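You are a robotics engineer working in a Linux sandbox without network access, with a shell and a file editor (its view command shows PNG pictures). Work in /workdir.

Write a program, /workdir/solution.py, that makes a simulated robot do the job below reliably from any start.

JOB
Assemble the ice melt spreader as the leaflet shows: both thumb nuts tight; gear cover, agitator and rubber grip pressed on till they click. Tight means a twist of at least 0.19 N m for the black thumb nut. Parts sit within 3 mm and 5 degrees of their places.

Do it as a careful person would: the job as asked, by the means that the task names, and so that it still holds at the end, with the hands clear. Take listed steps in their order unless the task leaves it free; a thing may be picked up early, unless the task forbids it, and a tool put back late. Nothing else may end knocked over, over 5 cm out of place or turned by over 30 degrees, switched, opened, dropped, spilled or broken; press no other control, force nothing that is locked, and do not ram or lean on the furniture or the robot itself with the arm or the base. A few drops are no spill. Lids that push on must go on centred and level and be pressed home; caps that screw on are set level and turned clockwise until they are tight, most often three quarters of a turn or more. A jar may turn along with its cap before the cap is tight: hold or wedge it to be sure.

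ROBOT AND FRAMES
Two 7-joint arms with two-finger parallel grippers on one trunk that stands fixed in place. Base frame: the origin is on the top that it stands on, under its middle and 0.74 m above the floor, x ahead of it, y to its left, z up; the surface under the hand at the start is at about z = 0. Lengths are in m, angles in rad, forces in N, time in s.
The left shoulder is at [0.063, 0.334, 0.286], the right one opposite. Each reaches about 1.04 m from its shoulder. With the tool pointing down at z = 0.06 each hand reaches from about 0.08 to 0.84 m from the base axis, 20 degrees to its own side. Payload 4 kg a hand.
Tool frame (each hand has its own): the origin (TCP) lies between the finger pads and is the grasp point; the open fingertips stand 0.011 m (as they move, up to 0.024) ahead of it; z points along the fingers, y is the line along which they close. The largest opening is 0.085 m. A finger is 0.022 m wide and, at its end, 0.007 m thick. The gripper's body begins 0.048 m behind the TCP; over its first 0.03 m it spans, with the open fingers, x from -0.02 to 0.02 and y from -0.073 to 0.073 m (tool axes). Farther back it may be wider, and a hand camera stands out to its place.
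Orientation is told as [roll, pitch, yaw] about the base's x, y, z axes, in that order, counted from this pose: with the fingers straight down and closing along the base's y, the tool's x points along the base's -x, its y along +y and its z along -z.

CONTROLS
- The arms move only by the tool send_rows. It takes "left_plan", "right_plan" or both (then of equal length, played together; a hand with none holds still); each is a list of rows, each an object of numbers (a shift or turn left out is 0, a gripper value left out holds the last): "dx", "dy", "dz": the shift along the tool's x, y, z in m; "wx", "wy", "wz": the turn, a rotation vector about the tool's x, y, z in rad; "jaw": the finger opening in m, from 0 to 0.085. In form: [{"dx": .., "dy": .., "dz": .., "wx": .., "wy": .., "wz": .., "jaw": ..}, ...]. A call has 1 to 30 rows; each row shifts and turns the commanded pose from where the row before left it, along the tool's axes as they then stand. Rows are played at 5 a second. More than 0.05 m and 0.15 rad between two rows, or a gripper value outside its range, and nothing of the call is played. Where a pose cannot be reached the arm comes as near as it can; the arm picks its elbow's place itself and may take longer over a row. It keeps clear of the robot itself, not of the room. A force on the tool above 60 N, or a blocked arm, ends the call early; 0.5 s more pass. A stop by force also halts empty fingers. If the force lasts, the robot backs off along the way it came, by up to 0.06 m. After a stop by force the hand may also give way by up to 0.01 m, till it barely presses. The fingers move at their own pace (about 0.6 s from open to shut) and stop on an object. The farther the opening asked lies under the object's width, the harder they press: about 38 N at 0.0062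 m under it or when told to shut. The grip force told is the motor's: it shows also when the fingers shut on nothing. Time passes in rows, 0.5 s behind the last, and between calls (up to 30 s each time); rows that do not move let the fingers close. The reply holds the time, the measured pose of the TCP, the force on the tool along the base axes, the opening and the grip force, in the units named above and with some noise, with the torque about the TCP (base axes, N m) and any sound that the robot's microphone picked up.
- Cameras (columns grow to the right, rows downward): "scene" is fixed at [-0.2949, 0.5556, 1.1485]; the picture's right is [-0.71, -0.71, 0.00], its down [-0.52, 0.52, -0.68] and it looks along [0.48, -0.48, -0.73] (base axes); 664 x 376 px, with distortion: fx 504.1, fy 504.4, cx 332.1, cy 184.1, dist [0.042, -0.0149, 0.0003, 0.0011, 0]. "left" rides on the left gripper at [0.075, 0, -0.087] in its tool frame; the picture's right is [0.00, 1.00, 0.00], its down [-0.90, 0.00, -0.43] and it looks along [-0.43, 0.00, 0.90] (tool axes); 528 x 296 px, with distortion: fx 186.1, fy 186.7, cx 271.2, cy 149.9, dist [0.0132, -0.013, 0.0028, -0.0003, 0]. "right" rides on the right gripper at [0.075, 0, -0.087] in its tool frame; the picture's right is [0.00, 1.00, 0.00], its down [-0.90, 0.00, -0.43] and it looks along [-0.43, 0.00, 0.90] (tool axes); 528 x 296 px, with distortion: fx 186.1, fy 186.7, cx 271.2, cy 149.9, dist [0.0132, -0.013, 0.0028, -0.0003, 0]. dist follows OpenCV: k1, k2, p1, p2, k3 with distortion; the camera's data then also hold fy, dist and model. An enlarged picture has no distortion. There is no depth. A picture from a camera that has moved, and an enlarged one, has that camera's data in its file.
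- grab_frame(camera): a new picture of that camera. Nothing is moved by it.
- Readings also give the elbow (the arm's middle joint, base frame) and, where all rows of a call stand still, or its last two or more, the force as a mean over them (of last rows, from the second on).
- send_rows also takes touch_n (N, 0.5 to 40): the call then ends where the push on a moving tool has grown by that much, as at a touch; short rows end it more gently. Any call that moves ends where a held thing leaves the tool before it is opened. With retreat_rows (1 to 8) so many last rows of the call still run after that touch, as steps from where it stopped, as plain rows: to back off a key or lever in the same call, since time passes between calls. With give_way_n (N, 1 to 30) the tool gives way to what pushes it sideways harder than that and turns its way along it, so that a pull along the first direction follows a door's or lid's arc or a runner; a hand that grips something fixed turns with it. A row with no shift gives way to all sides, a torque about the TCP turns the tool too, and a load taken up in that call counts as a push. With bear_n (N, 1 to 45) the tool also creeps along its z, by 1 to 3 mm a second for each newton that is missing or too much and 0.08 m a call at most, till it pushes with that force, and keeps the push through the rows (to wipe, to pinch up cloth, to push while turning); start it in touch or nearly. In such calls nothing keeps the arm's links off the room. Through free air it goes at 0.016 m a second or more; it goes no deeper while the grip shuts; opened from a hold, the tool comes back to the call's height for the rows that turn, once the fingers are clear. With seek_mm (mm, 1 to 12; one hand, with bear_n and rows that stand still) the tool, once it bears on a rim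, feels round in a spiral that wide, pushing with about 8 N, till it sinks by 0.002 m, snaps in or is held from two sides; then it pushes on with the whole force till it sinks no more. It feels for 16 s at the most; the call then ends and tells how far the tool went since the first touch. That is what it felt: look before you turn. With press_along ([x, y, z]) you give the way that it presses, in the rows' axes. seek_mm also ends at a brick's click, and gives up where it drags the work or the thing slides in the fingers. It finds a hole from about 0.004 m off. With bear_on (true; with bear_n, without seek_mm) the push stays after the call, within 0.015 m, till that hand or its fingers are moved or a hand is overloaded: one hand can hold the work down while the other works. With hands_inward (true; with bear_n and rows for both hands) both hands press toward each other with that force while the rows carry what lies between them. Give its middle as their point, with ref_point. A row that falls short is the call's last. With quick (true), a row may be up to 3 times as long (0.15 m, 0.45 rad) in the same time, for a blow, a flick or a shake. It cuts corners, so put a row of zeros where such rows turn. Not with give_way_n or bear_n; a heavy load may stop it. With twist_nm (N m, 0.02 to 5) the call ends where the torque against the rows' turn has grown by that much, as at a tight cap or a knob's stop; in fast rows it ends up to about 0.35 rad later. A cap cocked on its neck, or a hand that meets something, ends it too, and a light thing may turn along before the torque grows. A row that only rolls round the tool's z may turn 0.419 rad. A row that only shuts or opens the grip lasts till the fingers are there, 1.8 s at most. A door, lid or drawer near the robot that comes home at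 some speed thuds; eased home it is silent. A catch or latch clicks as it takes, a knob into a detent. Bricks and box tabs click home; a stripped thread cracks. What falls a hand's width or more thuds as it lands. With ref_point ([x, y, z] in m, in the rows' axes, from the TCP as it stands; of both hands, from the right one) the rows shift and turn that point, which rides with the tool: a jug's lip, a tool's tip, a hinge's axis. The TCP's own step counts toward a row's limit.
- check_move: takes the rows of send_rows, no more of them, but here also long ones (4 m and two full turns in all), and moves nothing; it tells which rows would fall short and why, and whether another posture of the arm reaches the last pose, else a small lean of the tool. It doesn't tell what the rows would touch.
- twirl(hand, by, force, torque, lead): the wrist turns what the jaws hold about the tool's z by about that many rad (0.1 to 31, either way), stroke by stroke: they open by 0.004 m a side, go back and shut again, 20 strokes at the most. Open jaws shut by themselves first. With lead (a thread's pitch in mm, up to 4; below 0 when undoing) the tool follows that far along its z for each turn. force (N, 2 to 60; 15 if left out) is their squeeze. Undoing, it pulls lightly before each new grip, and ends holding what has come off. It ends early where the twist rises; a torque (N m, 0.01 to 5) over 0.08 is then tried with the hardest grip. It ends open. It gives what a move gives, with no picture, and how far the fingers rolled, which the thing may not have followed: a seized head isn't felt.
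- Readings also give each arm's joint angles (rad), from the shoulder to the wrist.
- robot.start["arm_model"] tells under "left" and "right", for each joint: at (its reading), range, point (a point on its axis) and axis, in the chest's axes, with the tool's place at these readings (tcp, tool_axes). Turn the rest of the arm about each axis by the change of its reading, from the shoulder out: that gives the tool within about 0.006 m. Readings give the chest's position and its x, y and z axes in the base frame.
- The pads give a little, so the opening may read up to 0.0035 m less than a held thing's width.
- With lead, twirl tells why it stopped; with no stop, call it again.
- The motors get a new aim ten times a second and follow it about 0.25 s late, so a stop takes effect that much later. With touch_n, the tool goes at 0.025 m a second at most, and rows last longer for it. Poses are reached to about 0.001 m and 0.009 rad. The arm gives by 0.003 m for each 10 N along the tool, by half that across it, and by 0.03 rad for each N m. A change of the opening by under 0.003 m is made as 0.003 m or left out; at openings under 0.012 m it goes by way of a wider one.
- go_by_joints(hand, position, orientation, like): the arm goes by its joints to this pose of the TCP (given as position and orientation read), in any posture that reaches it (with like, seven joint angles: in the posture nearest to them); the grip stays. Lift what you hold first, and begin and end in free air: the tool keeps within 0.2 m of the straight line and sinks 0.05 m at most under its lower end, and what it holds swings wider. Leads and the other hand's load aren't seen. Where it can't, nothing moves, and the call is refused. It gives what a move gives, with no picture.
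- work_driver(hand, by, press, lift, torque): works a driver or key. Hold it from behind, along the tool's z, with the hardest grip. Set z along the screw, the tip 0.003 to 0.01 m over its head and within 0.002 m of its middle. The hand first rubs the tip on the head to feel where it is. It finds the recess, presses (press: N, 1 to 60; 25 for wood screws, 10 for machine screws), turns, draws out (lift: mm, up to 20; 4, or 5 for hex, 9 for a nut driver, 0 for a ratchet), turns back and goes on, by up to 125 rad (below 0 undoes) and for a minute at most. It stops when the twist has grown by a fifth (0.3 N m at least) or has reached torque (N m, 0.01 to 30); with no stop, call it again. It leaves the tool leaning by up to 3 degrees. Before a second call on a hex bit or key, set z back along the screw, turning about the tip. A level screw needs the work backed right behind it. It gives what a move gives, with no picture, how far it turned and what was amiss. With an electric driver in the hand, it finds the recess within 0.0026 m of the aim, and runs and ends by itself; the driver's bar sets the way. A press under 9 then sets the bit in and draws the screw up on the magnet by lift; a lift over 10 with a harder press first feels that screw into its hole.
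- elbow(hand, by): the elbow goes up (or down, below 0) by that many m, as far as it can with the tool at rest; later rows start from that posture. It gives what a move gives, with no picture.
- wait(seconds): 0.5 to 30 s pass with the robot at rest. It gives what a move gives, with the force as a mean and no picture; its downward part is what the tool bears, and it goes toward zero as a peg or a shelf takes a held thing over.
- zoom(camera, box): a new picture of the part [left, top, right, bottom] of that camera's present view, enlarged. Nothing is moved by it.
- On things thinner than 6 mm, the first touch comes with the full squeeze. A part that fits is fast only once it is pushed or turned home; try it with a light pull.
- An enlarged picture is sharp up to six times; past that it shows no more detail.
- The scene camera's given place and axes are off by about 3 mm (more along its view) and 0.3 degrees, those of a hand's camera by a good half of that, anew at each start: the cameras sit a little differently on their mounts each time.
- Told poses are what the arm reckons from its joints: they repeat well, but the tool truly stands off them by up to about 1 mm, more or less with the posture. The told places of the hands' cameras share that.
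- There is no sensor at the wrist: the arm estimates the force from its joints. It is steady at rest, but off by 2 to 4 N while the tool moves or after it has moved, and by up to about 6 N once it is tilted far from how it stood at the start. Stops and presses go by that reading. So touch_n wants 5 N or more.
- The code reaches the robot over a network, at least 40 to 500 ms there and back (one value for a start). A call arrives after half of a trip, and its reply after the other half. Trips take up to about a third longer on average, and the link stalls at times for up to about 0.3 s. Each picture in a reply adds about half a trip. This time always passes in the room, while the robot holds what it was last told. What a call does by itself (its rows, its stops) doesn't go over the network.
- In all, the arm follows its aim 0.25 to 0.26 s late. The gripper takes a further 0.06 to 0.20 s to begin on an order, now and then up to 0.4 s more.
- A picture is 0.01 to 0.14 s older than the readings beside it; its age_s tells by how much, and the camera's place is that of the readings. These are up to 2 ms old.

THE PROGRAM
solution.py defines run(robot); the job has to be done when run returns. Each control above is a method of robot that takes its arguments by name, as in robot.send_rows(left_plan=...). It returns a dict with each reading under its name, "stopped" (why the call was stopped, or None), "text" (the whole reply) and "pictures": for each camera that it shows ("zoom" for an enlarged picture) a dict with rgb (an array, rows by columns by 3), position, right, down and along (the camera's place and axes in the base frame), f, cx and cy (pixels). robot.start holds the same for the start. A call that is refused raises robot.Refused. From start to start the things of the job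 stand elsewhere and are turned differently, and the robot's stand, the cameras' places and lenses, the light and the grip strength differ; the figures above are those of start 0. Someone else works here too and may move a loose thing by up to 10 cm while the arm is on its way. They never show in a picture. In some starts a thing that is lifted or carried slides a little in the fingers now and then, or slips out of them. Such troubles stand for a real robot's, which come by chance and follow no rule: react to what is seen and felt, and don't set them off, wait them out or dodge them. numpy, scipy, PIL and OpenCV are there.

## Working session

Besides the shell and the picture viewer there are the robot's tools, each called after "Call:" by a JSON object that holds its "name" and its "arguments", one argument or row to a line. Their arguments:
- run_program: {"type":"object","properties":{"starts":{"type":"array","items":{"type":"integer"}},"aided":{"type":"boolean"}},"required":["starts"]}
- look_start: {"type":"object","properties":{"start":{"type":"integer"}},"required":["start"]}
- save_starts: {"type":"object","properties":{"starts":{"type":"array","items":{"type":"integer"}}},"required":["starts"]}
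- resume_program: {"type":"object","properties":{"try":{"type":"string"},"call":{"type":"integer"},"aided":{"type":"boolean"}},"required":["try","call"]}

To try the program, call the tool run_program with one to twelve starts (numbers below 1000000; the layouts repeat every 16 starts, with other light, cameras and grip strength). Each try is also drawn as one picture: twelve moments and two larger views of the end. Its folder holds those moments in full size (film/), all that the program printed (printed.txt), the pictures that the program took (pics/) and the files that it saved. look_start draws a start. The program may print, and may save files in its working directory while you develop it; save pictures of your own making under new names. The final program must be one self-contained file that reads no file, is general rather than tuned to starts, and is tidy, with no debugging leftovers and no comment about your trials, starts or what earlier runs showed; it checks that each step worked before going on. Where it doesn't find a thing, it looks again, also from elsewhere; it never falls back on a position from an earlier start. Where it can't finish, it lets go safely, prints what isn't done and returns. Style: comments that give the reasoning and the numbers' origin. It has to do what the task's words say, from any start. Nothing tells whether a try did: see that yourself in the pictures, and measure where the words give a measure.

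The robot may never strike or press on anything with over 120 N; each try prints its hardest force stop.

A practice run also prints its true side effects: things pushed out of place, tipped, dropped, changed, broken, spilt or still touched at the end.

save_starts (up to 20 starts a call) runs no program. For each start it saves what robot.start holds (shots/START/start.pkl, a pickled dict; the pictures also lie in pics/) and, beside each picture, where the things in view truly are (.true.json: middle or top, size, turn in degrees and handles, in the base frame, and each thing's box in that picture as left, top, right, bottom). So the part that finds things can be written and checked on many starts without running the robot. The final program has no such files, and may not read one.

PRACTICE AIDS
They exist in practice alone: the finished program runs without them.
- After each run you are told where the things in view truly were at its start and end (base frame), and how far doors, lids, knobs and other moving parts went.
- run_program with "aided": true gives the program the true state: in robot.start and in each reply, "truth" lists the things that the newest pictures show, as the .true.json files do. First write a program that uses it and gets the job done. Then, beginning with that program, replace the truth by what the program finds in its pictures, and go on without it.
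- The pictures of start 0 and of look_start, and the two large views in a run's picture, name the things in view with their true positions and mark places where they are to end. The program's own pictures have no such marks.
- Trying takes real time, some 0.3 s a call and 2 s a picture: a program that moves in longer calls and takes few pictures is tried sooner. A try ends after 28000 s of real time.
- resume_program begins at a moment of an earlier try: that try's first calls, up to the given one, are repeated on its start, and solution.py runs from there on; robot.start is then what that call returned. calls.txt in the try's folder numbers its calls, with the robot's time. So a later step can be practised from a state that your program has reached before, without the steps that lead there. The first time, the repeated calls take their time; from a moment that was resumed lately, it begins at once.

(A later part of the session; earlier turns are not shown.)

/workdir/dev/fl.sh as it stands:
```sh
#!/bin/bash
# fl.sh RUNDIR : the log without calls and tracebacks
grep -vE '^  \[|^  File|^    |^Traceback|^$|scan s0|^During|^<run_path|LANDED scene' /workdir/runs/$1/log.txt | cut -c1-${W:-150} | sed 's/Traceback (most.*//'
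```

Call:
{"name": "run_program", "arguments": {
  "starts": [348,349,350,351,352,353,354,355,356,357,358,359]
}}

```text
start 348: the program ran to its end; ended at 1814 s after 773 calls; force stops 0; side effects: none; picture: runs/083_start348/film.png
truly, at the start (base frame, m): spreader body middle [0.262, -0.124, 0.061], turned 66.0 degrees; gear spindle middle [0.166, 0.037, 0.064], turned -53.0 degrees; gear crank middle [0.296, -0.457, 0.025], turned -139.0 degrees; spinner disc middle [0.061, 0.172, 0.011], turned 125.0 degrees; hopper deck middle [0.237, 0.298, 0.009], turned -156.0 degrees; flow disc middle [0.407, -0.193, 0.01], turned -153.0 degrees; hopper middle [0.695, -0.384, 0.04], turned -156.0 degrees; lump sieve middle [0.525, -0.469, 0.012], turned -64.0 degrees; gear cover middle [0.098, -0.09, 0.018], turned 134.0 degrees; black thumb nut middle [0.171, -0.347, 0.008], turned -178.0 degrees; black thumb nut middle [0.404, -0.039, 0.008], turned 116.0 degrees; agitator middle [0.283, -0.282, 0.009], turned -91.0 degrees; rubber grip middle [0.461, -0.349, 0.015], turned -118.0 degrees; spreader leaflet middle [0.523, 0.06, 0.133], turned -44.0 degrees; crank rest middle [0.535, -0.168, 0.027], turned -45.0 degrees
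truly, at the end (base frame, m): spreader body middle [0.262, -0.125, 0.061], turned 64.0 degrees; gear spindle middle [0.273, -0.102, 0.084], turned 125.0 degrees; gear crank middle [0.299, -0.048, 0.038], turned 65.0 degrees; spinner disc middle [0.274, -0.102, 0.097], turned -26.0 degrees; hopper deck middle [0.273, -0.102, 0.118], turned 64.0 degrees; flow disc middle [0.274, -0.102, 0.123], turned -116.0 degrees; hopper middle [0.273, -0.101, 0.154], turned 80.0 degrees; lump sieve middle [0.273, -0.102, 0.184], turned 4.0 degrees; gear cover middle [0.276, -0.096, 0.068], turned 64.0 degrees; black thumb nut middle [0.26, -0.038, 0.121], turned 21.0 degrees; black thumb nut middle [0.287, -0.166, 0.121], turned 111.0 degrees; agitator middle [0.273, -0.102, 0.142], turned -116.0 degrees; rubber grip middle [0.228, -0.196, 0.073], turned -60.0 degrees; spindle holder middle [0.165, 0.037, 0.008], turned -53.0 degrees; spreader leaflet middle [0.523, 0.06, 0.133], turned -44.0 degrees; crank rest middle [0.535, -0.168, 0.027], turned -45.0 degrees
Mishap: the flow disc has slipped out.
The spreader is assembled.

start 349: the program ran to its end; ended at 1757 s after 758 calls; force stops 0; side effects: none; picture: runs/083_start349/film.png
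truly, at the start (base frame, m): spreader body middle [0.265, -0.3, 0.061], turned 3.0 degrees; gear spindle middle [0.543, -0.023, 0.064], turned -121.0 degrees; gear crank middle [0.189, -0.394, 0.025], turned 179.0 degrees; spinner disc middle [0.254, 0.085, 0.011], turned 139.0 degrees; hopper deck middle [0.409, 0.108, 0.009], turned 175.0 degrees; flow disc middle [0.371, -0.019, 0.01], turned -125.0 degrees; hopper middle [0.576, -0.663, 0.04], turned -145.0 degrees; lump sieve middle [0.28, -0.572, 0.012], turned -119.0 degrees; gear cover middle [0.35, -0.119, 0.018], turned 40.0 degrees; black thumb nut middle [0.21, -0.035, 0.008], turned -33.0 degrees; black thumb nut middle [0.444, -0.147, 0.008], turned 119.0 degrees; agitator middle [0.492, -0.208, 0.009], turned 102.0 degrees; rubber grip middle [0.423, -0.482, 0.015], turned -84.0 degrees; spindle holder middle [0.543, -0.023, 0.008], turned -121.0 degrees; crank rest middle [0.51, -0.447, 0.027], turned -90.0 degrees; spreader leaflet middle [0.671, -0.313, 0.133], turned -86.0 degrees
truly, at the end (base frame, m): spreader body middle [0.277, -0.311, 0.061], turned -20.0 degrees; gear spindle middle [0.301, -0.32, 0.084], turned -170.0 degrees; gear crank middle [0.357, -0.34, 0.038], turned -20.0 degrees; spinner disc middle [0.302, -0.32, 0.097], turned -109.0 degrees; hopper deck middle [0.301, -0.32, 0.118], turned -20.0 degrees; flow disc middle [0.302, -0.32, 0.123], turned -19.0 degrees; hopper middle [0.302, -0.32, 0.154], turned 59.0 degrees; lump sieve middle [0.302, -0.32, 0.184], turned -80.0 degrees; gear cover middle [0.308, -0.322, 0.068], turned -20.0 degrees; black thumb nut middle [0.364, -0.3, 0.121], turned -112.0 degrees; black thumb nut middle [0.239, -0.34, 0.121], turned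 74.0 degrees; agitator middle [0.301, -0.32, 0.142], turned -19.0 degrees; rubber grip middle [0.204, -0.284, 0.073], turned 98.0 degrees; crank rest middle [0.51, -0.447, 0.027], turned -90.0 degrees; spreader leaflet middle [0.671, -0.313, 0.133], turned -86.0 degrees
Mishap: the spinner disc is turned.
The spreader is assembled.

start 350: the program ran to its end; ended at 1639 s after 715 calls; force stops 0; side effects: none; picture: runs/083_start350/film.png
truly, at the start (base frame, m): spreader body middle [0.299, -0.155, 0.061], turned -34.0 degrees; gear spindle middle [0.307, 0.055, 0.064], turned -69.0 degrees; gear crank middle [0.382, -0.559, 0.025], turned -141.0 degrees; spinner disc middle [0.166, -0.048, 0.011], turned -131.0 degrees; hopper deck middle [0.096, 0.133, 0.009], turned -179.0 degrees; flow disc middle [0.509, -0.168, 0.01], turned 179.0 degrees; hopper middle [0.726, -0.342, 0.04], turned -35.0 degrees; lump sieve middle [0.537, -0.507, 0.012], turned -112.0 degrees; gear cover middle [0.08, -0.132, 0.018], turned 59.0 degrees; black thumb nut middle [0.286, -0.338, 0.008], turned -28.0 degrees; black thumb nut middle [0.321, -0.419, 0.008], turned -126.0 degrees; agitator middle [0.443, -0.13, 0.009], turned 110.0 degrees; rubber grip middle [0.385, -0.393, 0.015], turned -53.0 degrees; spreader leaflet middle [0.555, 0.029, 0.133], turned -45.0 degrees; crank rest middle [0.606, -0.238, 0.027], turned -45.0 degrees; spindle holder middle [0.307, 0.055, 0.008], turned -69.0 degrees
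truly, at the end (base frame, m): spreader body middle [0.3, -0.154, 0.061], turned -36.0 degrees; gear spindle middle [0.321, -0.169, 0.084], turned 84.0 degrees; gear crank middle [0.37, -0.204, 0.038], turned -35.0 degrees; spinner disc middle [0.322, -0.169, 0.097], turned 144.0 degrees; hopper deck middle [0.321, -0.169, 0.118], turned 145.0 degrees; flow disc middle [0.322, -0.17, 0.123], turned 144.0 degrees; hopper middle [0.322, -0.169, 0.154], turned 170.0 degrees; lump sieve middle [0.322, -0.169, 0.184], turned 144.0 degrees; gear cover middle [0.327, -0.173, 0.068], turned -36.0 degrees; black thumb nut middle [0.387, -0.167, 0.121], turned -41.0 degrees; black thumb nut middle [0.256, -0.171, 0.121], turned 166.0 degrees; agitator middle [0.322, -0.169, 0.142], turned 144.0 degrees; rubber grip middle [0.237, -0.108, 0.073], turned 95.0 degrees; spindle holder middle [0.307, 0.055, 0.008], turned -69.0 degrees; spreader leaflet middle [0.555, 0.029, 0.133], turned -45.0 degrees; crank rest middle [0.606, -0.238, 0.027], turned -45.0 degrees
The spreader is assembled.

start 351: the program ran to its end; ended at 1960 s after 818 calls; force stops 0; side effects: none; picture: runs/083_start351/film.png
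truly, at the start (base frame, m): spreader body middle [0.169, 0.162, 0.061], turned 121.0 degrees; gear spindle middle [0.404, 0.359, 0.064], turned -91.0 degrees; gear crank middle [0.274, -0.107, 0.025], turned 106.0 degrees; spinner disc middle [0.202, 0.586, 0.011], turned 117.0 degrees; hopper deck middle [0.471, 0.49, 0.009], turned -84.0 degrees; flow disc middle [0.368, 0.214, 0.01], turned -112.0 degrees; hopper middle [0.343, -0.313, 0.04], turned -72.0 degrees; lump sieve middle [0.062, -0.153, 0.012], turned -90.0 degrees; gear cover middle [0.177, 0.338, 0.018], turned 88.0 degrees; black thumb nut middle [0.224, 0.008, 0.008], turned -38.0 degrees; black thumb nut middle [0.204, 0.443, 0.008], turned 111.0 degrees; agitator middle [0.301, 0.109, 0.009], turned 124.0 degrees; rubber grip middle [0.31, -0.013, 0.015], turned 0.0 degrees; spindle holder middle [0.404, 0.359, 0.008], turned -91.0 degrees; crank rest middle [0.41, -0.047, 0.027], turned -90.0 degrees; spreader leaflet middle [0.572, 0.15, 0.133], turned -92.0 degrees
truly, at the end (base frame, m): spreader body middle [0.168, 0.164, 0.061], turned 169.0 degrees; gear spindle middle [0.142, 0.168, 0.084], turned -130.0 degrees; gear crank middle [0.084, 0.18, 0.038], turned 169.0 degrees; spinner disc middle [0.142, 0.169, 0.097], turned -11.0 degrees; hopper deck middle [0.143, 0.169, 0.118], turned 169.0 degrees; flow disc middle [0.142, 0.169, 0.123], turned -12.0 degrees; hopper middle [0.143, 0.168, 0.154], turned -174.0 degrees; lump sieve middle [0.144, 0.168, 0.184], turned -71.0 degrees; gear cover middle [0.136, 0.17, 0.068], turned 169.0 degrees; black thumb nut middle [0.201, 0.198, 0.121], turned -22.0 degrees; black thumb nut middle [0.084, 0.139, 0.121], turned 67.0 degrees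; agitator middle [0.142, 0.169, 0.142], turned -11.0 degrees; rubber grip middle [0.245, 0.149, 0.073], turned 8.0 degrees; spindle holder middle [0.404, 0.359, 0.008], turned -91.0 degrees; crank rest middle [0.41, -0.047, 0.027], turned -90.0 degrees
Mishap: the spinner disc is turned.
Mishap: the black thumb nut is not where it was.
The spreader is assembled.

start 352: the program ran to its end; ended at 2139 s after 956 calls; force stops 0; side effects: none; picture: runs/083_start352/film.png
truly, at the start (base frame, m): spreader body middle [0.309, -0.196, 0.061], turned -92.0 degrees; gear spindle middle [0.467, -0.07, 0.064], turned -58.0 degrees; gear crank middle [0.263, -0.377, 0.025], turned 137.0 degrees; spinner disc middle [0.167, 0.142, 0.011], turned 95.0 degrees; hopper deck middle [0.501, 0.118, 0.009], turned 27.0 degrees; flow disc middle [0.347, -0.012, 0.01], turned 160.0 degrees; hopper middle [0.523, -0.592, 0.04], turned 112.0 degrees; lump sieve middle [0.305, -0.511, 0.012], turned -122.0 degrees; gear cover middle [0.242, 0.029, 0.018], turned 12.0 degrees; black thumb nut middle [0.502, -0.167, 0.008], turned 109.0 degrees; black thumb nut middle [0.139, -0.34, 0.008], turned -110.0 degrees; agitator middle [0.432, -0.142, 0.009], turned -160.0 degrees; rubber grip middle [0.216, -0.149, 0.015], turned -89.0 degrees; crank rest middle [0.46, -0.397, 0.027], turned -90.0 degrees; spindle holder middle [0.467, -0.07, 0.008], turned -58.0 degrees; spreader leaflet middle [0.633, -0.212, 0.133], turned -90.0 degrees
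truly, at the end (base frame, m): spreader body middle [0.309, -0.196, 0.061], turned -94.0 degrees; spinner disc middle [0.308, -0.222, 0.097], turned 86.0 degrees; hopper deck middle [0.308, -0.221, 0.118], turned 86.0 degrees; flow disc middle [0.308, -0.222, 0.123], turned -93.0 degrees; hopper middle [0.308, -0.222, 0.154], turned -42.0 degrees; lump sieve middle [0.308, -0.221, 0.184], turned -63.0 degrees; gear cover middle [0.307, -0.229, 0.068], turned -94.0 degrees; black thumb nut middle [0.271, -0.167, 0.121], turned -157.0 degrees; black thumb nut middle [0.344, -0.276, 0.121], turned 50.0 degrees; agitator middle [0.308, -0.221, 0.142], turned 86.0 degrees; rubber grip middle [0.314, -0.118, 0.073], turned 102.0 degrees; spindle holder middle [0.467, -0.069, 0.008], turned -58.0 degrees; crank rest middle [0.46, -0.397, 0.027], turned -90.0 degrees; spreader leaflet middle [0.633, -0.212, 0.133], turned -90.0 degrees
Mishap: the gear crank has slipped out.
Mishap: the spreader body is not where it was.
Mishap: the spreader body is not where it was.
The spreader is assembled.

start 353: the program ran to its end; ended at 1982 s after 837 calls; force stops 0; side effects: none; picture: runs/083_start353/film.png
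truly, at the start (base frame, m): spreader body middle [0.43, -0.114, 0.061], turned 8.0 degrees; gear spindle middle [0.377, 0.18, 0.064], turned -91.0 degrees; gear crank middle [0.511, -0.264, 0.038], turned -86.0 degrees; spinner disc middle [0.336, 0.417, 0.011], turned -147.0 degrees; hopper deck middle [0.522, 0.261, 0.009], turned -8.0 degrees; flow disc middle [0.397, 0.038, 0.01], turned -37.0 degrees; hopper middle [0.571, -0.444, 0.04], turned -81.0 degrees; lump sieve middle [0.304, -0.509, 0.012], turned -154.0 degrees; gear cover middle [0.163, -0.013, 0.018], turned -54.0 degrees; black thumb nut middle [0.306, -0.009, 0.008], turned -158.0 degrees; black thumb nut middle [0.142, 0.163, 0.008], turned -104.0 degrees; agitator middle [0.222, -0.186, 0.009], turned 98.0 degrees; rubber grip middle [0.383, -0.334, 0.015], turned 41.0 degrees; spindle holder middle [0.377, 0.18, 0.008], turned -91.0 degrees; crank rest middle [0.51, -0.251, 0.027], turned -86.0 degrees; spreader leaflet middle [0.666, -0.036, 0.133], turned -91.0 degrees
truly, at the end (base frame, m): spreader body middle [0.433, -0.107, 0.061], turned -9.0 degrees; spinner disc middle [0.459, -0.111, 0.097], turned -9.0 degrees; hopper deck middle [0.459, -0.112, 0.118], turned 171.0 degrees; flow disc middle [0.459, -0.112, 0.123], turned 170.0 degrees; hopper middle [0.458, -0.112, 0.154], turned 90.0 degrees; lump sieve middle [0.459, -0.111, 0.184], turned 21.0 degrees; gear cover middle [0.465, -0.112, 0.068], turned -9.0 degrees; black thumb nut middle [0.401, -0.143, 0.121], turned 103.0 degrees; black thumb nut middle [0.516, -0.08, 0.121], turned -130.0 degrees; agitator middle [0.459, -0.111, 0.142], turned -8.0 degrees; rubber grip middle [0.356, -0.095, 0.073], turned -157.0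 degrees; spreader leaflet middle [0.666, -0.036, 0.133], turned -91.0 degrees; crank rest middle [0.515, -0.256, 0.027], turned -85.0 degrees; spindle holder middle [0.377, 0.18, 0.008], turned -91.0 degrees
Mishap: the spinner disc is turned.
Mishap: the black thumb nut is not where it was.
Mishap: the flow disc is turned.
Mishap: the hopper has slipped out.
The spreader is assembled.

start 354: the program ran to its end; ended at 1448 s after 660 calls; force stops 0; side effects: none; picture: runs/083_start354/film.png
truly, at the start (base frame, m): spreader body middle [0.373, -0.178, 0.061], turned 136.0 degrees; gear spindle middle [0.338, 0.029, 0.064], turned -47.0 degrees; gear crank middle [0.445, -0.347, 0.025], turned 31.0 degrees; spinner disc middle [0.071, 0.172, 0.011], turned -86.0 degrees; hopper deck middle [0.218, 0.238, 0.009], turned 158.0 degrees; flow disc middle [0.075, -0.097, 0.01], turned -39.0 degrees; hopper middle [0.688, -0.429, 0.04], turned 83.0 degrees; lump sieve middle [0.49, -0.629, 0.012], turned 161.0 degrees; gear cover middle [0.217, -0.021, 0.018], turned 88.0 degrees; black thumb nut middle [0.099, -0.188, 0.008], turned 57.0 degrees; black thumb nut middle [0.142, -0.063, 0.008], turned 25.0 degrees; agitator middle [0.369, -0.409, 0.009], turned -137.0 degrees; rubber grip middle [0.219, -0.361, 0.015], turned 10.0 degrees; spreader leaflet middle [0.526, 0.064, 0.133], turned -47.0 degrees; spindle holder middle [0.338, 0.029, 0.008], turned -47.0 degrees; crank rest middle [0.606, -0.238, 0.027], turned -45.0 degrees
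truly, at the end (base frame, m): spreader body middle [0.37, -0.178, 0.061], turned 131.0 degrees; gear crank middle [0.314, -0.113, 0.038], turned 130.0 degrees; spinner disc middle [0.353, -0.159, 0.097], turned 40.0 degrees; hopper deck middle [0.353, -0.158, 0.118], turned 130.0 degrees; flow disc middle [0.353, -0.159, 0.123], turned 131.0 degrees; hopper middle [0.353, -0.158, 0.154], turned -62.0 degrees; lump sieve middle [0.352, -0.158, 0.184], turned 40.0 degrees; gear cover middle [0.348, -0.153, 0.068], turned 130.0 degrees; black thumb nut middle [0.417, -0.172, 0.121], turned 166.0 degrees; black thumb nut middle [0.289, -0.145, 0.121], turned -52.0 degrees; agitator middle [0.353, -0.159, 0.142], turned -50.0 degrees; rubber grip middle [0.421, -0.238, 0.073], turned -67.0 degrees; spindle holder middle [0.338, 0.029, 0.008], turned -47.0 degrees; spreader leaflet middle [0.526, 0.064, 0.133], turned -47.0 degrees; crank rest middle [0.606, -0.238, 0.027], turned -45.0 degrees
Mishap: the hopper deck is not where it was.
The spreader is assembled.

start 355: the program ran to its end; ended at 1682 s after 800 calls; force stops 0; side effects: none; picture: runs/083_start355/film.png
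truly, at the start (base frame, m): spreader body middle [0.379, 0.228, 0.061], turned 114.0 degrees; gear spindle middle [0.451, 0.389, 0.064], turned -85.0 degrees; gear crank middle [0.385, -0.115, 0.025], turned 107.0 degrees; spinner disc middle [0.228, 0.533, 0.011], turned 73.0 degrees; hopper deck middle [0.403, 0.622, 0.009], turned 61.0 degrees; flow disc middle [0.299, 0.38, 0.01], turned -178.0 degrees; hopper middle [0.623, -0.199, 0.04], turned -109.0 degrees; lump sieve middle [0.221, -0.289, 0.012], turned -26.0 degrees; gear cover middle [0.149, 0.178, 0.018], turned 155.0 degrees; black thumb nut middle [0.152, -0.002, 0.008], turned 133.0 degrees; black thumb nut middle [0.211, 0.319, 0.008], turned 116.0 degrees; agitator middle [0.519, 0.053, 0.009], turned 11.0 degrees; rubber grip middle [0.481, -0.264, 0.015], turned -5.0 degrees; crank rest middle [0.51, -0.047, 0.027], turned -90.0 degrees; spindle holder middle [0.451, 0.389, 0.008], turned -85.0 degrees; spreader leaflet middle [0.671, 0.138, 0.133], turned -90.0 degrees
truly, at the end (base frame, m): spreader body middle [0.368, 0.234, 0.061], turned 80.0 degrees; gear spindle middle [0.372, 0.26, 0.084], turned -131.0 degrees; gear crank middle [0.382, 0.319, 0.038], turned 81.0 degrees; spinner disc middle [0.373, 0.26, 0.097], turned -10.0 degrees; hopper deck middle [0.372, 0.259, 0.118], turned 80.0 degrees; flow disc middle [0.373, 0.26, 0.123], turned 79.0 degrees; hopper middle [0.372, 0.26, 0.154], turned -56.0 degrees; lump sieve middle [0.372, 0.26, 0.184], turned 170.0 degrees; gear cover middle [0.374, 0.267, 0.068], turned 80.0 degrees; black thumb nut middle [0.403, 0.202, 0.121], turned 127.0 degrees; black thumb nut middle [0.342, 0.318, 0.121], turned 97.0 degrees; agitator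 middle [0.372, 0.26, 0.142], turned 80.0 degrees; rubber grip middle [0.355, 0.157, 0.073], turned -69.0 degrees; spindle holder middle [0.451, 0.389, 0.008], turned -85.0 degrees; spreader leaflet middle [0.671, 0.138, 0.133], turned -90.0 degrees; crank rest middle [0.51, -0.047, 0.027], turned -90.0 degrees
Mishap: the hopper deck has slipped out.
Mishap: the flow disc has slipped out.
The spreader is assembled.

start 356: the program ran to its end; ended at 1623 s after 738 calls; force stops 0; side effects: none; picture: runs/083_start356/film.png
truly, at the start (base frame, m): spreader body middle [0.238, -0.208, 0.061], turned -72.0 degrees; gear spindle middle [0.33, -0.027, 0.064], turned -62.0 degrees; gear crank middle [0.302, -0.45, 0.025], turned -95.0 degrees; spinner disc middle [0.184, 0.219, 0.011], turned -11.0 degrees; hopper deck middle [0.561, 0.274, 0.009], turned 30.0 degrees; flow disc middle [0.428, -0.103, 0.01], turned 106.0 degrees; hopper middle [0.551, -0.564, 0.04], turned -131.0 degrees; lump sieve middle [0.073, -0.501, 0.012], turned -97.0 degrees; gear cover middle [0.16, 0.045, 0.018], turned 141.0 degrees; black thumb nut middle [0.287, 0.097, 0.008], turned 122.0 degrees; black thumb nut middle [0.196, -0.06, 0.008], turned -76.0 degrees; agitator middle [0.045, -0.157, 0.009], turned -93.0 degrees; rubber grip middle [0.179, -0.372, 0.015], turned -7.0 degrees; spreader leaflet middle [0.618, -0.143, 0.133], turned -86.0 degrees; crank rest middle [0.46, -0.297, 0.027], turned -90.0 degrees; spindle holder middle [0.33, -0.027, 0.008], turned -62.0 degrees
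truly, at the end (base frame, m): spreader body middle [0.244, -0.207, 0.061], turned -75.0 degrees; gear spindle middle [0.25, -0.231, 0.084], turned 44.0 degrees; gear crank middle [0.265, -0.289, 0.038], turned -75.0 degrees; spinner disc middle [0.25, -0.232, 0.097], turned 16.0 degrees; hopper deck middle [0.25, -0.232, 0.118], turned 105.0 degrees; flow disc middle [0.25, -0.232, 0.123], turned 103.0 degrees; hopper middle [0.25, -0.231, 0.154], turned 106.0 degrees; lump sieve middle [0.25, -0.232, 0.184], turned 15.0 degrees; gear cover middle [0.252, -0.238, 0.068], turned -75.0 degrees; black thumb nut middle [0.198, -0.192, 0.121], turned -70.0 degrees; black thumb nut middle [0.302, -0.272, 0.121], turned 19.0 degrees; agitator middle [0.25, -0.232, 0.142], turned 105.0 degrees; rubber grip middle [0.223, -0.131, 0.073], turned 45.0 degrees; crank rest middle [0.46, -0.297, 0.027], turned -90.0 degrees; spindle holder middle [0.33, -0.026, 0.008], turned -62.0 degrees; spreader leaflet middle [0.618, -0.143, 0.133], turned -86.0 degrees
Mishap: the hopper deck has slipped out.
The spreader is assembled.

start 357: the program ran to its end; ended at 1675 s after 818 calls; force stops 0; side effects: none; picture: runs/083_start357/film.png
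truly, at the start (base frame, m): spreader body middle [0.435, -0.201, 0.061], turned -7.0 degrees; gear spindle middle [0.418, -0.022, 0.064], turned -97.0 degrees; gear crank middle [0.28, -0.361, 0.025], turned 149.0 degrees; spinner disc middle [0.144, 0.155, 0.011], turned 155.0 degrees; hopper deck middle [0.544, 0.219, 0.009], turned 157.0 degrees; flow disc middle [0.531, 0.076, 0.01], turned -96.0 degrees; hopper middle [0.532, -0.491, 0.04], turned -143.0 degrees; lump sieve middle [0.22, -0.561, 0.012], turned 21.0 degrees; gear cover middle [0.228, -0.222, 0.018], turned -151.0 degrees; black thumb nut middle [0.306, -0.067, 0.008], turned 127.0 degrees; black thumb nut middle [0.384, -0.354, 0.008], turned -28.0 degrees; agitator middle [0.399, -0.522, 0.009], turned -8.0 degrees; rubber grip middle [0.133, -0.103, 0.015], turned 7.0 degrees; crank rest middle [0.51, -0.347, 0.027], turned -90.0 degrees; spindle holder middle [0.418, -0.022, 0.008], turned -97.0 degrees; spreader leaflet middle [0.682, -0.164, 0.133], turned -90.0 degrees
truly, at the end (base frame, m): spreader body middle [0.432, -0.201, 0.061], turned -34.0 degrees; gear crank middle [0.503, -0.25, 0.038], turned -35.0 degrees; spinner disc middle [0.454, -0.216, 0.097], turned -124.0 degrees; hopper deck middle [0.453, -0.216, 0.118], turned 146.0 degrees; flow disc middle [0.454, -0.216, 0.123], turned 146.0 degrees; hopper middle [0.454, -0.216, 0.154], turned -148.0 degrees; lump sieve middle [0.454, -0.216, 0.184], turned 26.0 degrees; gear cover middle [0.46, -0.22, 0.068], turned -34.0 degrees; black thumb nut middle [0.388, -0.22, 0.121], turned -65.0 degrees; black thumb nut middle [0.519, -0.212, 0.121], turned -24.0 degrees; agitator middle [0.454, -0.216, 0.142], turned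 -34.0 degrees; rubber grip middle [0.368, -0.158, 0.073], turned 174.0 degrees; crank rest middle [0.51, -0.347, 0.027], turned -90.0 degrees; spreader leaflet middle [0.682, -0.164, 0.133], turned -90.0 degrees; spindle holder middle [0.418, -0.021, 0.008], turned -97.0 degrees
Mishap: the gear crank is not where it was.
Mishap: the gear crank has slipped out.
Mishap: the black thumb nut is not where it was.
Mishap: the black thumb nut has slipped out.
Mishap: the hopper has slipped out.
The spreader is assembled.

start 358: the program ran to its end; ended at 1732 s after 812 calls; force stops 0; side effects: none; picture: runs/083_start358/film.png
truly, at the start (base frame, m): spreader body middle [0.341, 0.303, 0.061], turned -4.0 degrees; gear spindle middle [0.477, 0.43, 0.064], turned -100.0 degrees; gear crank middle [0.593, -0.037, 0.025], turned 82.0 degrees; spinner disc middle [0.301, 0.458, 0.011], turned 40.0 degrees; hopper deck middle [0.479, 0.574, 0.009], turned -114.0 degrees; flow disc middle [0.178, 0.39, 0.01], turned -130.0 degrees; hopper middle [0.559, -0.173, 0.04], turned -86.0 degrees; lump sieve middle [0.145, 0.028, 0.012], turned 26.0 degrees; gear cover middle [0.131, 0.547, 0.018], turned -100.0 degrees; black thumb nut middle [0.354, 0.102, 0.008], turned -63.0 degrees; black thumb nut middle [0.439, 0.16, 0.008], turned -57.0 degrees; agitator middle [0.283, 0.164, 0.009], turned 55.0 degrees; rubber grip middle [0.41, -0.008, 0.015], turned 111.0 degrees; spindle holder middle [0.477, 0.43, 0.008], turned -100.0 degrees; spreader leaflet middle [0.661, 0.266, 0.133], turned -88.0 degrees; crank rest middle [0.51, 0.053, 0.027], turned -90.0 degrees
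truly, at the end (base frame, m): spreader body middle [0.342, 0.304, 0.061], turned -6.0 degrees; gear spindle middle [0.368, 0.302, 0.084], turned -96.0 degrees; gear crank middle [0.428, 0.296, 0.038], turned -6.0 degrees; spinner disc middle [0.368, 0.302, 0.097], turned -6.0 degrees; hopper deck middle [0.368, 0.302, 0.118], turned -6.0 degrees; flow disc middle [0.368, 0.302, 0.123], turned 174.0 degrees; hopper middle [0.369, 0.302, 0.154], turned 134.0 degrees; lump sieve middle [0.369, 0.302, 0.184], turned 114.0 degrees; gear cover middle [0.375, 0.301, 0.068], turned -6.0 degrees; black thumb nut middle [0.424, 0.336, 0.121], turned 173.0 degrees; black thumb nut middle [0.312, 0.267, 0.121], turned -174.0 degrees; agitator middle [0.368, 0.302, 0.142], turned -5.0 degrees; rubber grip middle [0.265, 0.312, 0.073], turned -139.0 degrees; spindle holder middle [0.477, 0.43, 0.008], turned -100.0 degrees; spreader leaflet middle [0.661, 0.266, 0.133], turned -88.0 degrees; crank rest middle [0.51, 0.053, 0.027], turned -90.0 degrees
Mishap: the spinner disc is not where it was.
Mishap: the right arm finds no free way.
Mishap: the right arm finds no free way.
The spreader is assembled.

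start 359: the program ran to its end; ended at 1797 s after 742 calls; force stops 0; side effects: none; picture: runs/083_start359/film.png
truly, at the start (base frame, m): spreader body middle [0.368, -0.236, 0.061], turned 46.0 degrees; gear spindle middle [0.31, 0.03, 0.064], turned -46.0 degrees; gear crank middle [0.481, -0.384, 0.025], turned 32.0 degrees; spinner disc middle [0.071, 0.079, 0.011], turned 46.0 degrees; hopper deck middle [0.16, 0.234, 0.009], turned 84.0 degrees; flow disc middle [0.214, 0.003, 0.01], turned -92.0 degrees; hopper middle [0.701, -0.313, 0.04], turned -144.0 degrees; lump sieve middle [0.42, -0.518, 0.012], turned -164.0 degrees; gear cover middle [0.128, -0.053, 0.018], turned 142.0 degrees; black thumb nut middle [0.428, -0.305, 0.008], turned 22.0 degrees; black thumb nut middle [0.167, -0.287, 0.008], turned -32.0 degrees; agitator middle [0.347, -0.056, 0.009], turned 59.0 degrees; rubber grip middle [0.235, -0.207, 0.015], turned 100.0 degrees; spreader leaflet middle [0.507, 0.082, 0.133], turned -50.0 degrees; crank rest middle [0.535, -0.168, 0.027], turned -45.0 degrees; spindle holder middle [0.31, 0.03, 0.008], turned -46.0 degrees
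truly, at the end (base frame, m): spreader body middle [0.368, -0.237, 0.061], turned 47.0 degrees; gear crank middle [0.427, -0.175, 0.038], turned 47.0 degrees; spinner disc middle [0.386, -0.218, 0.097], turned 46.0 degrees; hopper deck middle [0.386, -0.218, 0.118], turned 46.0 degrees; flow disc middle [0.386, -0.218, 0.123], turned -134.0 degrees; hopper middle [0.387, -0.218, 0.154], turned 54.0 degrees; lump sieve middle [0.386, -0.218, 0.184], turned -103.0 degrees; gear cover middle [0.391, -0.213, 0.068], turned 47.0 degrees; black thumb nut middle [0.379, -0.283, 0.121], turned 140.0 degrees; black thumb nut middle [0.393, -0.153, 0.121], turned -34.0 degrees; agitator middle [0.386, -0.218, 0.142], turned -133.0 degrees; rubber grip middle [0.315, -0.294, 0.073], turned -89.0 degrees; crank rest middle [0.535, -0.168, 0.027], turned -45.0 degrees; spreader leaflet middle [0.507, 0.082, 0.133], turned -50.0 degrees; spindle holder middle [0.309, 0.029, 0.008], turned -46.0 degrees
Mishap: the black thumb nut is not where it was.
The spreader is assembled.
```

```bash
cd /workdir; cat dev/sum.sh; dev/sum.sh 083 | cut -c1-220
```

```text
#!/bin/bash
# sum.sh NNN : mishaps and warnings of a batch
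for d in /workdir/runs/$1_start*; do echo "$(basename $d): leant $(grep -c leant $d/log.txt) refused $(grep -c REFUSED $d/log.txt) $(tr '\n' ' ' < $d/printed.txt | sed 's/Mishap: the //g; s/black thumb //g' | cut -c1-400)"; done
083_start348: leant 0 refused 0 flow disc has slipped out. The spreader is assembled. 
083_start349: leant 0 refused 0 spinner disc is turned. The spreader is assembled. 
083_start350: leant 0 refused 0 The spreader is assembled. 
083_start351: leant 0 refused 0 spinner disc is turned. nut is not where it was. The spreader is assembled. 
083_start352: leant 0 refused 0 gear crank has slipped out. spreader body is not where it was. spreader body is not where it was. The spreader is assembled. 
083_start353: leant 0 refused 0 spinner disc is turned. nut is not where it was. flow disc is turned. hopper has slipped out. The spreader is assembled. 
083_start354: leant 0 refused 0 hopper deck is not where it was. The spreader is assembled. 
083_start355: leant 0 refused 0 hopper deck has slipped out. flow disc has slipped out. The spreader is assembled. 
083_start356: leant 0 refused 0 hopper deck has slipped out. The spreader is assembled. 
083_start357: leant 0 refused 0 gear crank is not where it was. gear crank has slipped out. nut is not where it was. nut has slipped out. hopper has slipped out. The spreader is assembled. 
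083_start358: leant 0 refused 25 spinner disc is not where it was. right arm finds no free way. right arm finds no free way. The spreader is assembled. 
083_start359: leant 0 refused 0 nut is not where it was. The spreader is assembled. 
```

```bash
cd /workdir; grep -n 'REFUSED\|STUCK\|^==\|MISHAP' runs/083_start358/log.txt | cut -c1-250 | head -50
```

```text
63:== gear spindle: left, tilt 0 cost 0.5
95:== gear crank: carried by right, tilts 15 11 w 14 cost 0.7 to 308 -45 lean 69 -> 69
114:== gear crank: left, tilt 1 cost 2.0
155:== gear cover: carried by left, tilts 28 28 w 68 cost 0.8 to 287 -78 lean 0 -> 0
181:== gear cover: left, tilt 20 cost 1.1
230:== spinner disc: left, tilt 15 cost 1.5
237:MISHAP the spinner disc is not where it was Traceback (most recent call last):
266:== spinner disc: left, tilt 0 cost 1.3
303:== hopper deck: left, tilt 0 cost 0.5
339:== black thumb nut: right, tilt 0 cost 1.4
450:== black thumb nut: left, tilt 0 cost 1.3
563:== flow disc: right, tilt 15 cost 2.1
568:REFUSED 0.87 0.40 -0.05 1.12 -0.08 1.34 0.40 -> 1.35 1.01 0.00 0.83 -0.16 1.08 0.63 : it found no way there; nothing moved
570:REFUSED 1.09 0.71 -0.05 0.97 -0.10 1.21 0.51 -> 1.35 1.01 0.00 0.83 -0.16 1.08 0.63 : it found no way there; nothing moved
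572:REFUSED 1.21 0.86 -0.04 0.90 -0.11 1.16 0.56 -> 1.35 1.01 0.00 0.83 -0.16 1.08 0.63 : it found no way there; nothing moved
574:REFUSED 1.21 0.86 -0.04 0.90 -0.11 1.15 0.56 -> 1.35 1.01 0.00 0.83 -0.16 1.08 0.63 : it found no way there; nothing moved
576:REFUSED 1.27 0.94 -0.06 0.86 -0.10 1.12 0.57 -> 1.35 1.01 0.00 0.83 -0.16 1.08 0.63 : it found no way there; nothing moved
578:REFUSED 1.29 0.98 -0.07 0.85 -0.09 1.09 0.58 -> 1.35 1.01 0.00 0.83 -0.16 1.08 0.63 : it found no way there; nothing moved
586:REFUSED 0.75 0.30 -0.05 1.55 0.02 1.29 -0.02 -> 1.35 1.01 0.00 0.83 -0.16 1.08 0.63 : it found no way there; nothing moved
588:REFUSED 1.04 0.66 -0.04 1.18 -0.06 1.19 0.30 -> 1.35 1.01 0.00 0.83 -0.16 1.08 0.63 : it found no way there; nothing moved
590:REFUSED 1.18 0.84 -0.05 1.00 -0.08 1.15 0.45 -> 1.35 1.01 0.00 0.83 -0.16 1.08 0.63 : it found no way there; nothing moved
593:REFUSED 1.18 0.84 -0.05 1.00 -0.08 1.15 0.45 -> 1.35 1.01 0.00 0.83 -0.16 1.08 0.63 : it found no way there; nothing moved
595:REFUSED 1.25 0.93 -0.05 0.91 -0.10 1.11 0.53 -> 1.35 1.01 0.00 0.83 -0.16 1.08 0.63 : it found no way there; nothing moved
597:REFUSED 1.28 0.98 -0.07 0.87 -0.09 1.10 0.56 -> 1.35 1.01 0.00 0.83 -0.16 1.08 0.63 : it found no way there; nothing moved
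600:REFUSED 1.28 0.97 -0.07 0.87 -0.09 1.10 0.56 -> 1.35 1.01 0.00 0.83 -0.16 1.08 0.63 : it found no way there; nothing moved
602:REFUSED 1.30 0.99 -0.08 0.85 -0.08 1.09 0.58 -> 1.35 1.01 0.00 0.83 -0.16 1.08 0.63 : it found no way there; nothing moved
604:REFUSED 1.31 1.01 -0.08 0.83 -0.08 1.09 0.59 -> 1.35 1.01 0.00 0.83 -0.16 1.08 0.63 : it found no way there; nothing moved
606:REFUSED 1.31 1.01 -0.08 0.83 -0.08 1.09 0.59 -> 1.35 1.01 0.00 0.83 -0.16 1.08 0.63 : it found no way there; nothing moved
607:REFUSED 1.31 1.01 -0.08 0.83 -0.08 1.09 0.59 -> 1.33 1.01 -0.04 0.83 -0.12 1.08 0.61 : it found no way there; nothing moved
609:REFUSED 1.31 1.01 -0.08 0.83 -0.08 1.09 0.58 -> 1.33 1.01 -0.04 0.83 -0.12 1.08 0.61 : it found no way there; nothing moved
611:REFUSED 1.31 1.01 -0.08 0.83 -0.08 1.09 0.58 -> 1.35 1.01 0.00 0.83 -0.16 1.08 0.63 : it found no way there; nothing moved
612:REFUSED 1.31 1.01 -0.08 0.83 -0.08 1.09 0.58 -> 1.33 1.01 -0.04 0.83 -0.12 1.09 0.61 : it found no way there; nothing moved
613:REFUSED 1.31 1.01 -0.08 0.83 -0.08 1.09 0.58 -> 1.32 1.01 -0.06 0.83 -0.10 1.09 0.60 : it found no way there; nothing moved
614:STUCK start 6.1 goal 2.7 spots 5 1.31 1.01 -0.08 0.83 -0.08 1.09 0.58 | 1.35 1.01 0.00 0.83 -0.16 1.08 0.63 | -2.83 0.30 0.08 1.55 -0.03 1.29 0.03
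615:MISHAP the right arm finds no free way Traceback (most recent call last):
641:== flow disc: right, tilt 15 cost 2.5
652:REFUSED 0.87 0.39 -0.05 1.12 -0.08 1.33 0.41 -> 1.35 1.01 0.00 0.83 -0.16 1.08 0.63 : it found no way there; nothing moved
654:REFUSED 1.10 0.70 -0.04 0.98 -0.11 1.21 0.52 -> 1.35 1.01 0.00 0.83 -0.16 1.08 0.63 : it found no way there; nothing moved
656:REFUSED 1.21 0.86 -0.05 0.91 -0.11 1.14 0.56 -> 1.35 1.01 0.00 0.83 -0.16 1.08 0.63 : it found no way there; nothing moved
657:STUCK start 50.0 goal 2.7 spots 8 1.21 0.86 -0.05 0.91 -0.11 1.14 0.56 | 1.35 1.01 0.00 0.83 -0.16 1.08 0.63 | 1.57 -0.55 0.00 0.59 -0.01 0.40 0.01
658:MISHAP the right arm finds no free way Traceback (most recent call last):
680:== flow disc: left, tilt 30 cost 3.2
720:== agitator: right, tilt 15 cost 1.3
763:== rubber grip: right, tilt 45 cost 0.4
779:REFUSED 1.27 0.30 -0.05 1.55 0.02 1.29 -0.01 -> 1.49 0.62 0.00 1.50 0.98 0.68 1.64 : it found no way there; nothing moved
826:== hopper: left, tilt 0 cost 0.2
861:== lump sieve: left, tilt 15 cost 1.1
```

```bash
cd /workdir; cat src/d_arm.py
```

```text
# ---------------------------------------------------------------- the robot's own geometry

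DOWN = pose(np.diag([-1.0, 1.0, -1.0]))     # the tool's axes at orientation [0, 0, 0]
WIDE = 0.085


def fingertip(jaw):
    """How far the fingertips stand ahead of the TCP: they swing on links of 57.5 mm."""
    return (np.sqrt(57.5 ** 2 - (min(jaw, WIDE) / MM / 2 - 5.5) ** 2) - 33.0) * MM


def finger_screen(jaw):
    """What the hand hides from its own camera."""
    half, tip = jaw / MM / 2, fingertip(jaw) / MM
    s = Shape().box(-20, 20, -75, 75, -100, -45)
    for side in (-1, 1):
        s.box(-11, 11, side * half, side * (half + 8), tip - 38, tip)
        s.box(-12, 12, side * half, side * (half + 13), tip - 38, tip - 18)
        s.box(-15, 15, side * (half + 1), side * (half + 30), tip - 60, tip - 36)
        s.box(-20, 20, side * min(half, 8), side * 70, -60, tip - 44)
    return s


def pad_shape(jaw):
    """The crisp edges of the two finger pads, by which a hand's camera finds its own mounting."""
    half, tip = jaw / MM / 2, fingertip(jaw) / MM
    s = Shape(1.0)
    for side in (-1, 1):
        s.line((-8, side * (half + 0.1), tip), (8, side * (half + 0.1), tip))
        s.line((-10.85, side * half, tip - 4), (-10.85, side * half, tip - 22))
        for out in (1.6, 6.65):
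            s.line((11, side * (half + out), tip - 5), (11, side * (half + out), tip - 36))
        for back in (3.7, 37.5):
            s.line((11, side * (half + 2.3), tip - back), (11, side * (half + 6.3), tip - back))
    return s


@functools.lru_cache(maxsize=None)
def hand_balls(jaw):
    """Balls (x, y, z, radius in the tool frame) that fill the gripper with its cameras."""
    half, tip = jaw / MM / 2, fingertip(jaw) / MM
    balls = [(0, 0, z, 40) for z in (-112, -135, -160)]
    balls += [(0, y, z, 19) for y in (-26, 0, 26) for z in (-66, -88)]
    balls += [(-42, y, z, 16) for y in (-9, 9) for z in (-90, -108)]
    balls += [(83, y, -96, 20) for y in (-8, 8)] + [(55, 0, -112, 14)]
    balls += [(68, y, -147, 17) for y in (-32, -11, 11, 32)]
    for side in (-1, 1):
        balls += [(x, side * (half + 4), tip - back, 4) for x in (-7, 0, 7) for back in (4, 11, 18, 26)]
        knuckle, crook = np.array([half + 24, tip - 50]), np.array([56 + half / 5, -62 - half / 2])
        chain = [(half + 9, tip - 34), (half + 14, tip - 43)]
        chain += [knuckle + share * (crook - knuckle) for share in (0, 0.33, 0.67, 1)]
        balls += [(x, side * y, z, 9) for x in (-6, 6) for y, z in chain]
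        balls += [(x, side * (half + 8), tip - 47, 7) for x in (-13, 13)]
    return np.array(balls) * MM


class Kinematics:
    """One arm's joints, from the model in the robot's first reply."""

    def __init__(self, model, chest):
        self.limits = np.array(model['range'], float)
        self.points = apply(chest, model['point'])
        self.axes = unit(np.array(model['axis'], float)) @ chest[:3, :3].T
        axes = Rotation.from_matrix(np.array(model['tool_axes'], float).T).as_matrix()
        self.tool = chest @ pose(axes, model['tcp'])
        # Turning every joint back by its reading gives the arm at zero: straight up.
        self.tool, self.points, self.axes = self.forward(-np.array(model['at'], float))
        self.shoulder = np.r_[self.points[0, :2], self.points[1, 2]]
        self.upper, self.fore = np.diff(self.points[1::2, 2])
        self.hand = self.tool[2, 3] - self.points[5, 2]
        self.signs = np.sign(self.axes[:, 1] + self.axes[:, 2])

    def forward(self, q):
        """The tool's pose, and a point and the direction of each joint's axis."""
        R, t = np.eye(3), np.zeros(3)
        points, axes = np.empty((7, 3)), np.empty((7, 3))
        for i in range(7):
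            points[i], axes[i] = R @ self.points[i] + t, R @ self.axes[i]
            R = R @ cv2.Rodrigues(self.axes[i] * q[i])[0]
            t = points[i] - R @ self.points[i]
        return pose(R, t) @ self.tool, points, axes

    def jacobian(self, q):
        """The tool's pose, and how it shifts and turns with each joint."""
        tool, points, axes = self.forward(q)
        return tool, np.c_[np.cross(axes, tool[:3, 3] - points), axes].T

    def following(self, q, move):
        """The postures on the way as rows move the tool (in its own frame). The robot shares a move among all
        joints, sparing the last one a little, so that even a roll swings the elbow out by 4 cm a radian."""
        share, goal = np.array([1, 1, 1, 1, 1, 1, 0.8]), self.forward(q)[0] @ move
        for left in range(5, 0, -1):
            tool, J = self.jacobian(q)
            q = q + share * (np.linalg.pinv(J * share) @ np.r_[(goal - tool)[:3, 3], rotvec(goal @ inv(tool))]) / left
            yield q

    def solve(self, T, margin=0.1):
        """The elbow-up posture (joint 3 at zero) that puts the tool at T, or None."""
        wrist = T[:3, 3] - self.hand * T[:3, 2] - self.shoulder
        span = norm(wrist)
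        bend = (span ** 2 - self.upper ** 2 - self.fore ** 2) / (2 * self.upper * self.fore)
        if not -0.9 < bend < 0.985:
            return None
        bend = np.arccos(bend)
        azimuth = np.arctan2(wrist[1], wrist[0])
        rise = np.arccos(wrist[2] / span) - np.arctan2(self.fore * np.sin(bend), self.upper + self.fore * np.cos(bend))
        rest = inv(turn(z=azimuth) @ turn(y=rise + bend)) @ T @ inv(self.tool)
        q = np.array([azimuth, rise, 0, bend, bearing(rest), lean(rest), roll(rest)]) * self.signs
        # The links are set off sideways by a few millimetres, which Newton steps take up.
        for _ in range(3):
            now, J = self.jacobian(q)
            error = np.r_[T[:3, 3] - now[:3, 3], cv2.Rodrigues(T[:3, :3] @ now[:3, :3].T)[0].ravel()]
            J = J * [1, 1, 0, 1, 1, 1, 1]
            q = q + np.linalg.solve(J.T @ J + 1e-5 * np.eye(7), J.T @ error)
        q = wrap(q)
        # The elbow's bend does not depend on where the robot puts the elbow, so it needs less margin.
        margin = margin * np.array([1, 1, 1, 0.3, 1, 1, 1])
        within = np.all((q > self.limits[:, 0] + margin) & (q < self.limits[:, 1] - margin))
        # A wrist that is nearly straight would have to spin to follow small moves.
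        return q if within and abs(q[5]) > 0.3 and norm(error) < 0.005 else None

    def link_balls(self, q):
        """The tool's pose, and balls that fill the upper arm, the forearm and the wrist."""
        tool, points, _ = self.forward(q)
        flange = apply(tool, (0, 0, -0.17))
        links = ((points[1], points[3], 9, 0.055), (points[3], points[5], 7, 0.05), (points[5], flange, 4, 0.045))
        return tool, np.vstack([np.c_[np.linspace(a, b, count), np.full(count, r)] for a, b, count, r in links])
```

```bash
cd /workdir; for s in 349 351 353; do W=150 dev/fl.sh 083_start$s | awk '/== spinner/{p=1} /== hopper deck/{p=0} p' | grep -v 'body\|spindle s'; echo; done
```

```text
== spinner disc: left, tilt 0 cost 1.0
n72 spinner disc s0.97 d 0.5 0.4 -0.7 r -0.2 -0.0 0.4
n73 spinner disc s0.98 d 0.1 -0.0 -0.2 r -0.1 -0.1 -0.0
n74 spinner disc s0.97 d 0.0 -0.0 0.1 r 0.1 -0.0 -0.0
width 19.2 of 20.0
n75 gripped s0.98 d -0.1 -0.0 -0.0 r -0.1 -0.2 -0.1
n76 hold s0.94 d 0.0 -0.0 -0.2 r -0.2 0.1 0.2
  56 free h 51.7 off 0.3 -0.6 rot -0.2 -0.1 -0.2
seat h -0.5 off 0.8 -0.1 rot -0.2 -0.1 -0.2
n82 check s0.99 d 0.4 -0.2 0.0 r -0.1 0.1 -4.6
checked 0.4 -0.2 0.0 rot -0.1 0.1 -4.6
MISHAP the spinner disc is turned 
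== spinner disc: left, tilt 0 cost 1.2
n83 spinner disc s0.96 d -0.1 -0.0 0.3 r -0.1 -0.0 0.1
n84 spinner disc s0.96 d 0.0 0.1 0.1 r -0.1 -0.1 -0.0
n85 spinner disc s0.94 d 0.1 0.1 0.1 r -0.0 -0.1 0.0
width 19.2 of 20.0
n86 gripped s0.96 d 0.1 0.0 0.0 r -0.5 0.0 -0.2
seat h 0.5 off 0.2 -0.4 rot -0.8 0.0 0.3
n88 check s0.99 d 0.1 -0.6 -0.0 r -0.1 -0.1 0.6
checked 0.1 -0.6 -0.0 rot -0.1 -0.1 0.6

== spinner disc: left, tilt 15 cost 2.5
n75 spinner disc s0.97 d -0.4 0.2 -0.5 r -0.0 -0.0 -0.0
n76 spinner disc s0.95 d -0.0 -0.0 0.0 r -0.1 0.0 -0.0
n77 spinner disc s0.90 d 0.1 -0.1 -0.1 r -0.1 0.1 -0.0
width 19.0 of 20.0
n78 gripped s0.91 d 0.1 0.1 0.0 r 0.0 0.0 -0.2
n79 hold s0.77 d -0.1 -0.1 0.6 r -0.3 -0.8 -1.6
  56 free h 51.9 off -0.4 -0.0 rot 0.2 0.1 0.2
seat h 0.2 off -0.7 0.6 rot 0.1 0.1 0.2
n85 check s0.93 d -0.5 0.4 0.2 r -0.2 -0.0 4.0
checked 0.5 -0.4 0.2 rot 0.2 -0.0 4.0
MISHAP the spinner disc is turned 
== spinner disc: right, tilt 0 cost 0.1
n86 spinner disc s0.94 d -0.2 0.1 -0.3 r -0.1 -0.0 0.1
n87 spinner disc s0.95 d -0.2 0.1 0.1 r -0.1 -0.1 0.1
n88 spinner disc s0.95 d -0.1 -0.1 -0.1 r -0.1 0.2 -0.2
width 20.1 of 20.0
n89 gripped s0.95 d -0.1 0.1 0.0 r 0.2 -0.3 -0.0
seat h -0.1 off -0.3 0.4 rot 0.4 -0.2 -0.2
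n91 check s1.01 d -0.5 0.2 0.0 r 0.3 0.2 0.0
checked 0.5 -0.3 0.0 rot -0.3 -0.1 0.0

== spinner disc: left, tilt 15 cost 1.3
n71 spinner disc s0.95 d 0.0 0.7 -0.7 r -0.3 0.0 -0.7
n72 spinner disc s0.90 d -0.2 0.0 -0.5 r -0.3 0.0 0.1
n73 spinner disc s0.91 d -0.0 0.1 -0.1 r -0.2 0.2 -0.0
width 19.1 of 20.0
n74 gripped s0.89 d 0.0 -0.2 0.0 r -0.2 -0.2 -0.3
n75 hold s0.83 d 0.4 0.1 0.1 r 0.1 -0.7 -1.2
  56 free h 52.0 off 0.1 -0.3 rot -0.2 -0.1 0.2
seat h 0.1 off 0.6 1.0 rot -0.2 -0.1 0.3
n81 check s0.94 d 0.4 0.7 0.1 r -0.1 -0.4 3.3
checked 0.3 0.7 0.1 rot -0.0 -0.4 3.3
MISHAP the spinner disc is turned 
== spinner disc: right, tilt 0 cost 0.1
n82 spinner disc s0.96 d 0.5 -0.2 0.5 r -0.0 0.0 -0.2
n83 spinner disc s0.94 d -0.1 -0.0 -0.1 r 0.0 0.1 -0.0
n84 spinner disc s0.94 d -0.0 -0.1 -0.1 r 0.1 0.2 -0.0
width 19.1 of 20.0
n85 gripped s0.95 d 0.1 -0.1 0.0 r -0.2 -0.1 0.2
seat h 0.5 off 0.9 0.1 rot 0.2 0.1 0.1
n87 check s0.98 d 0.6 0.5 0.2 r -0.2 -0.1 0.4
checked 0.5 0.6 0.2 rot -0.1 -0.1 0.4
```

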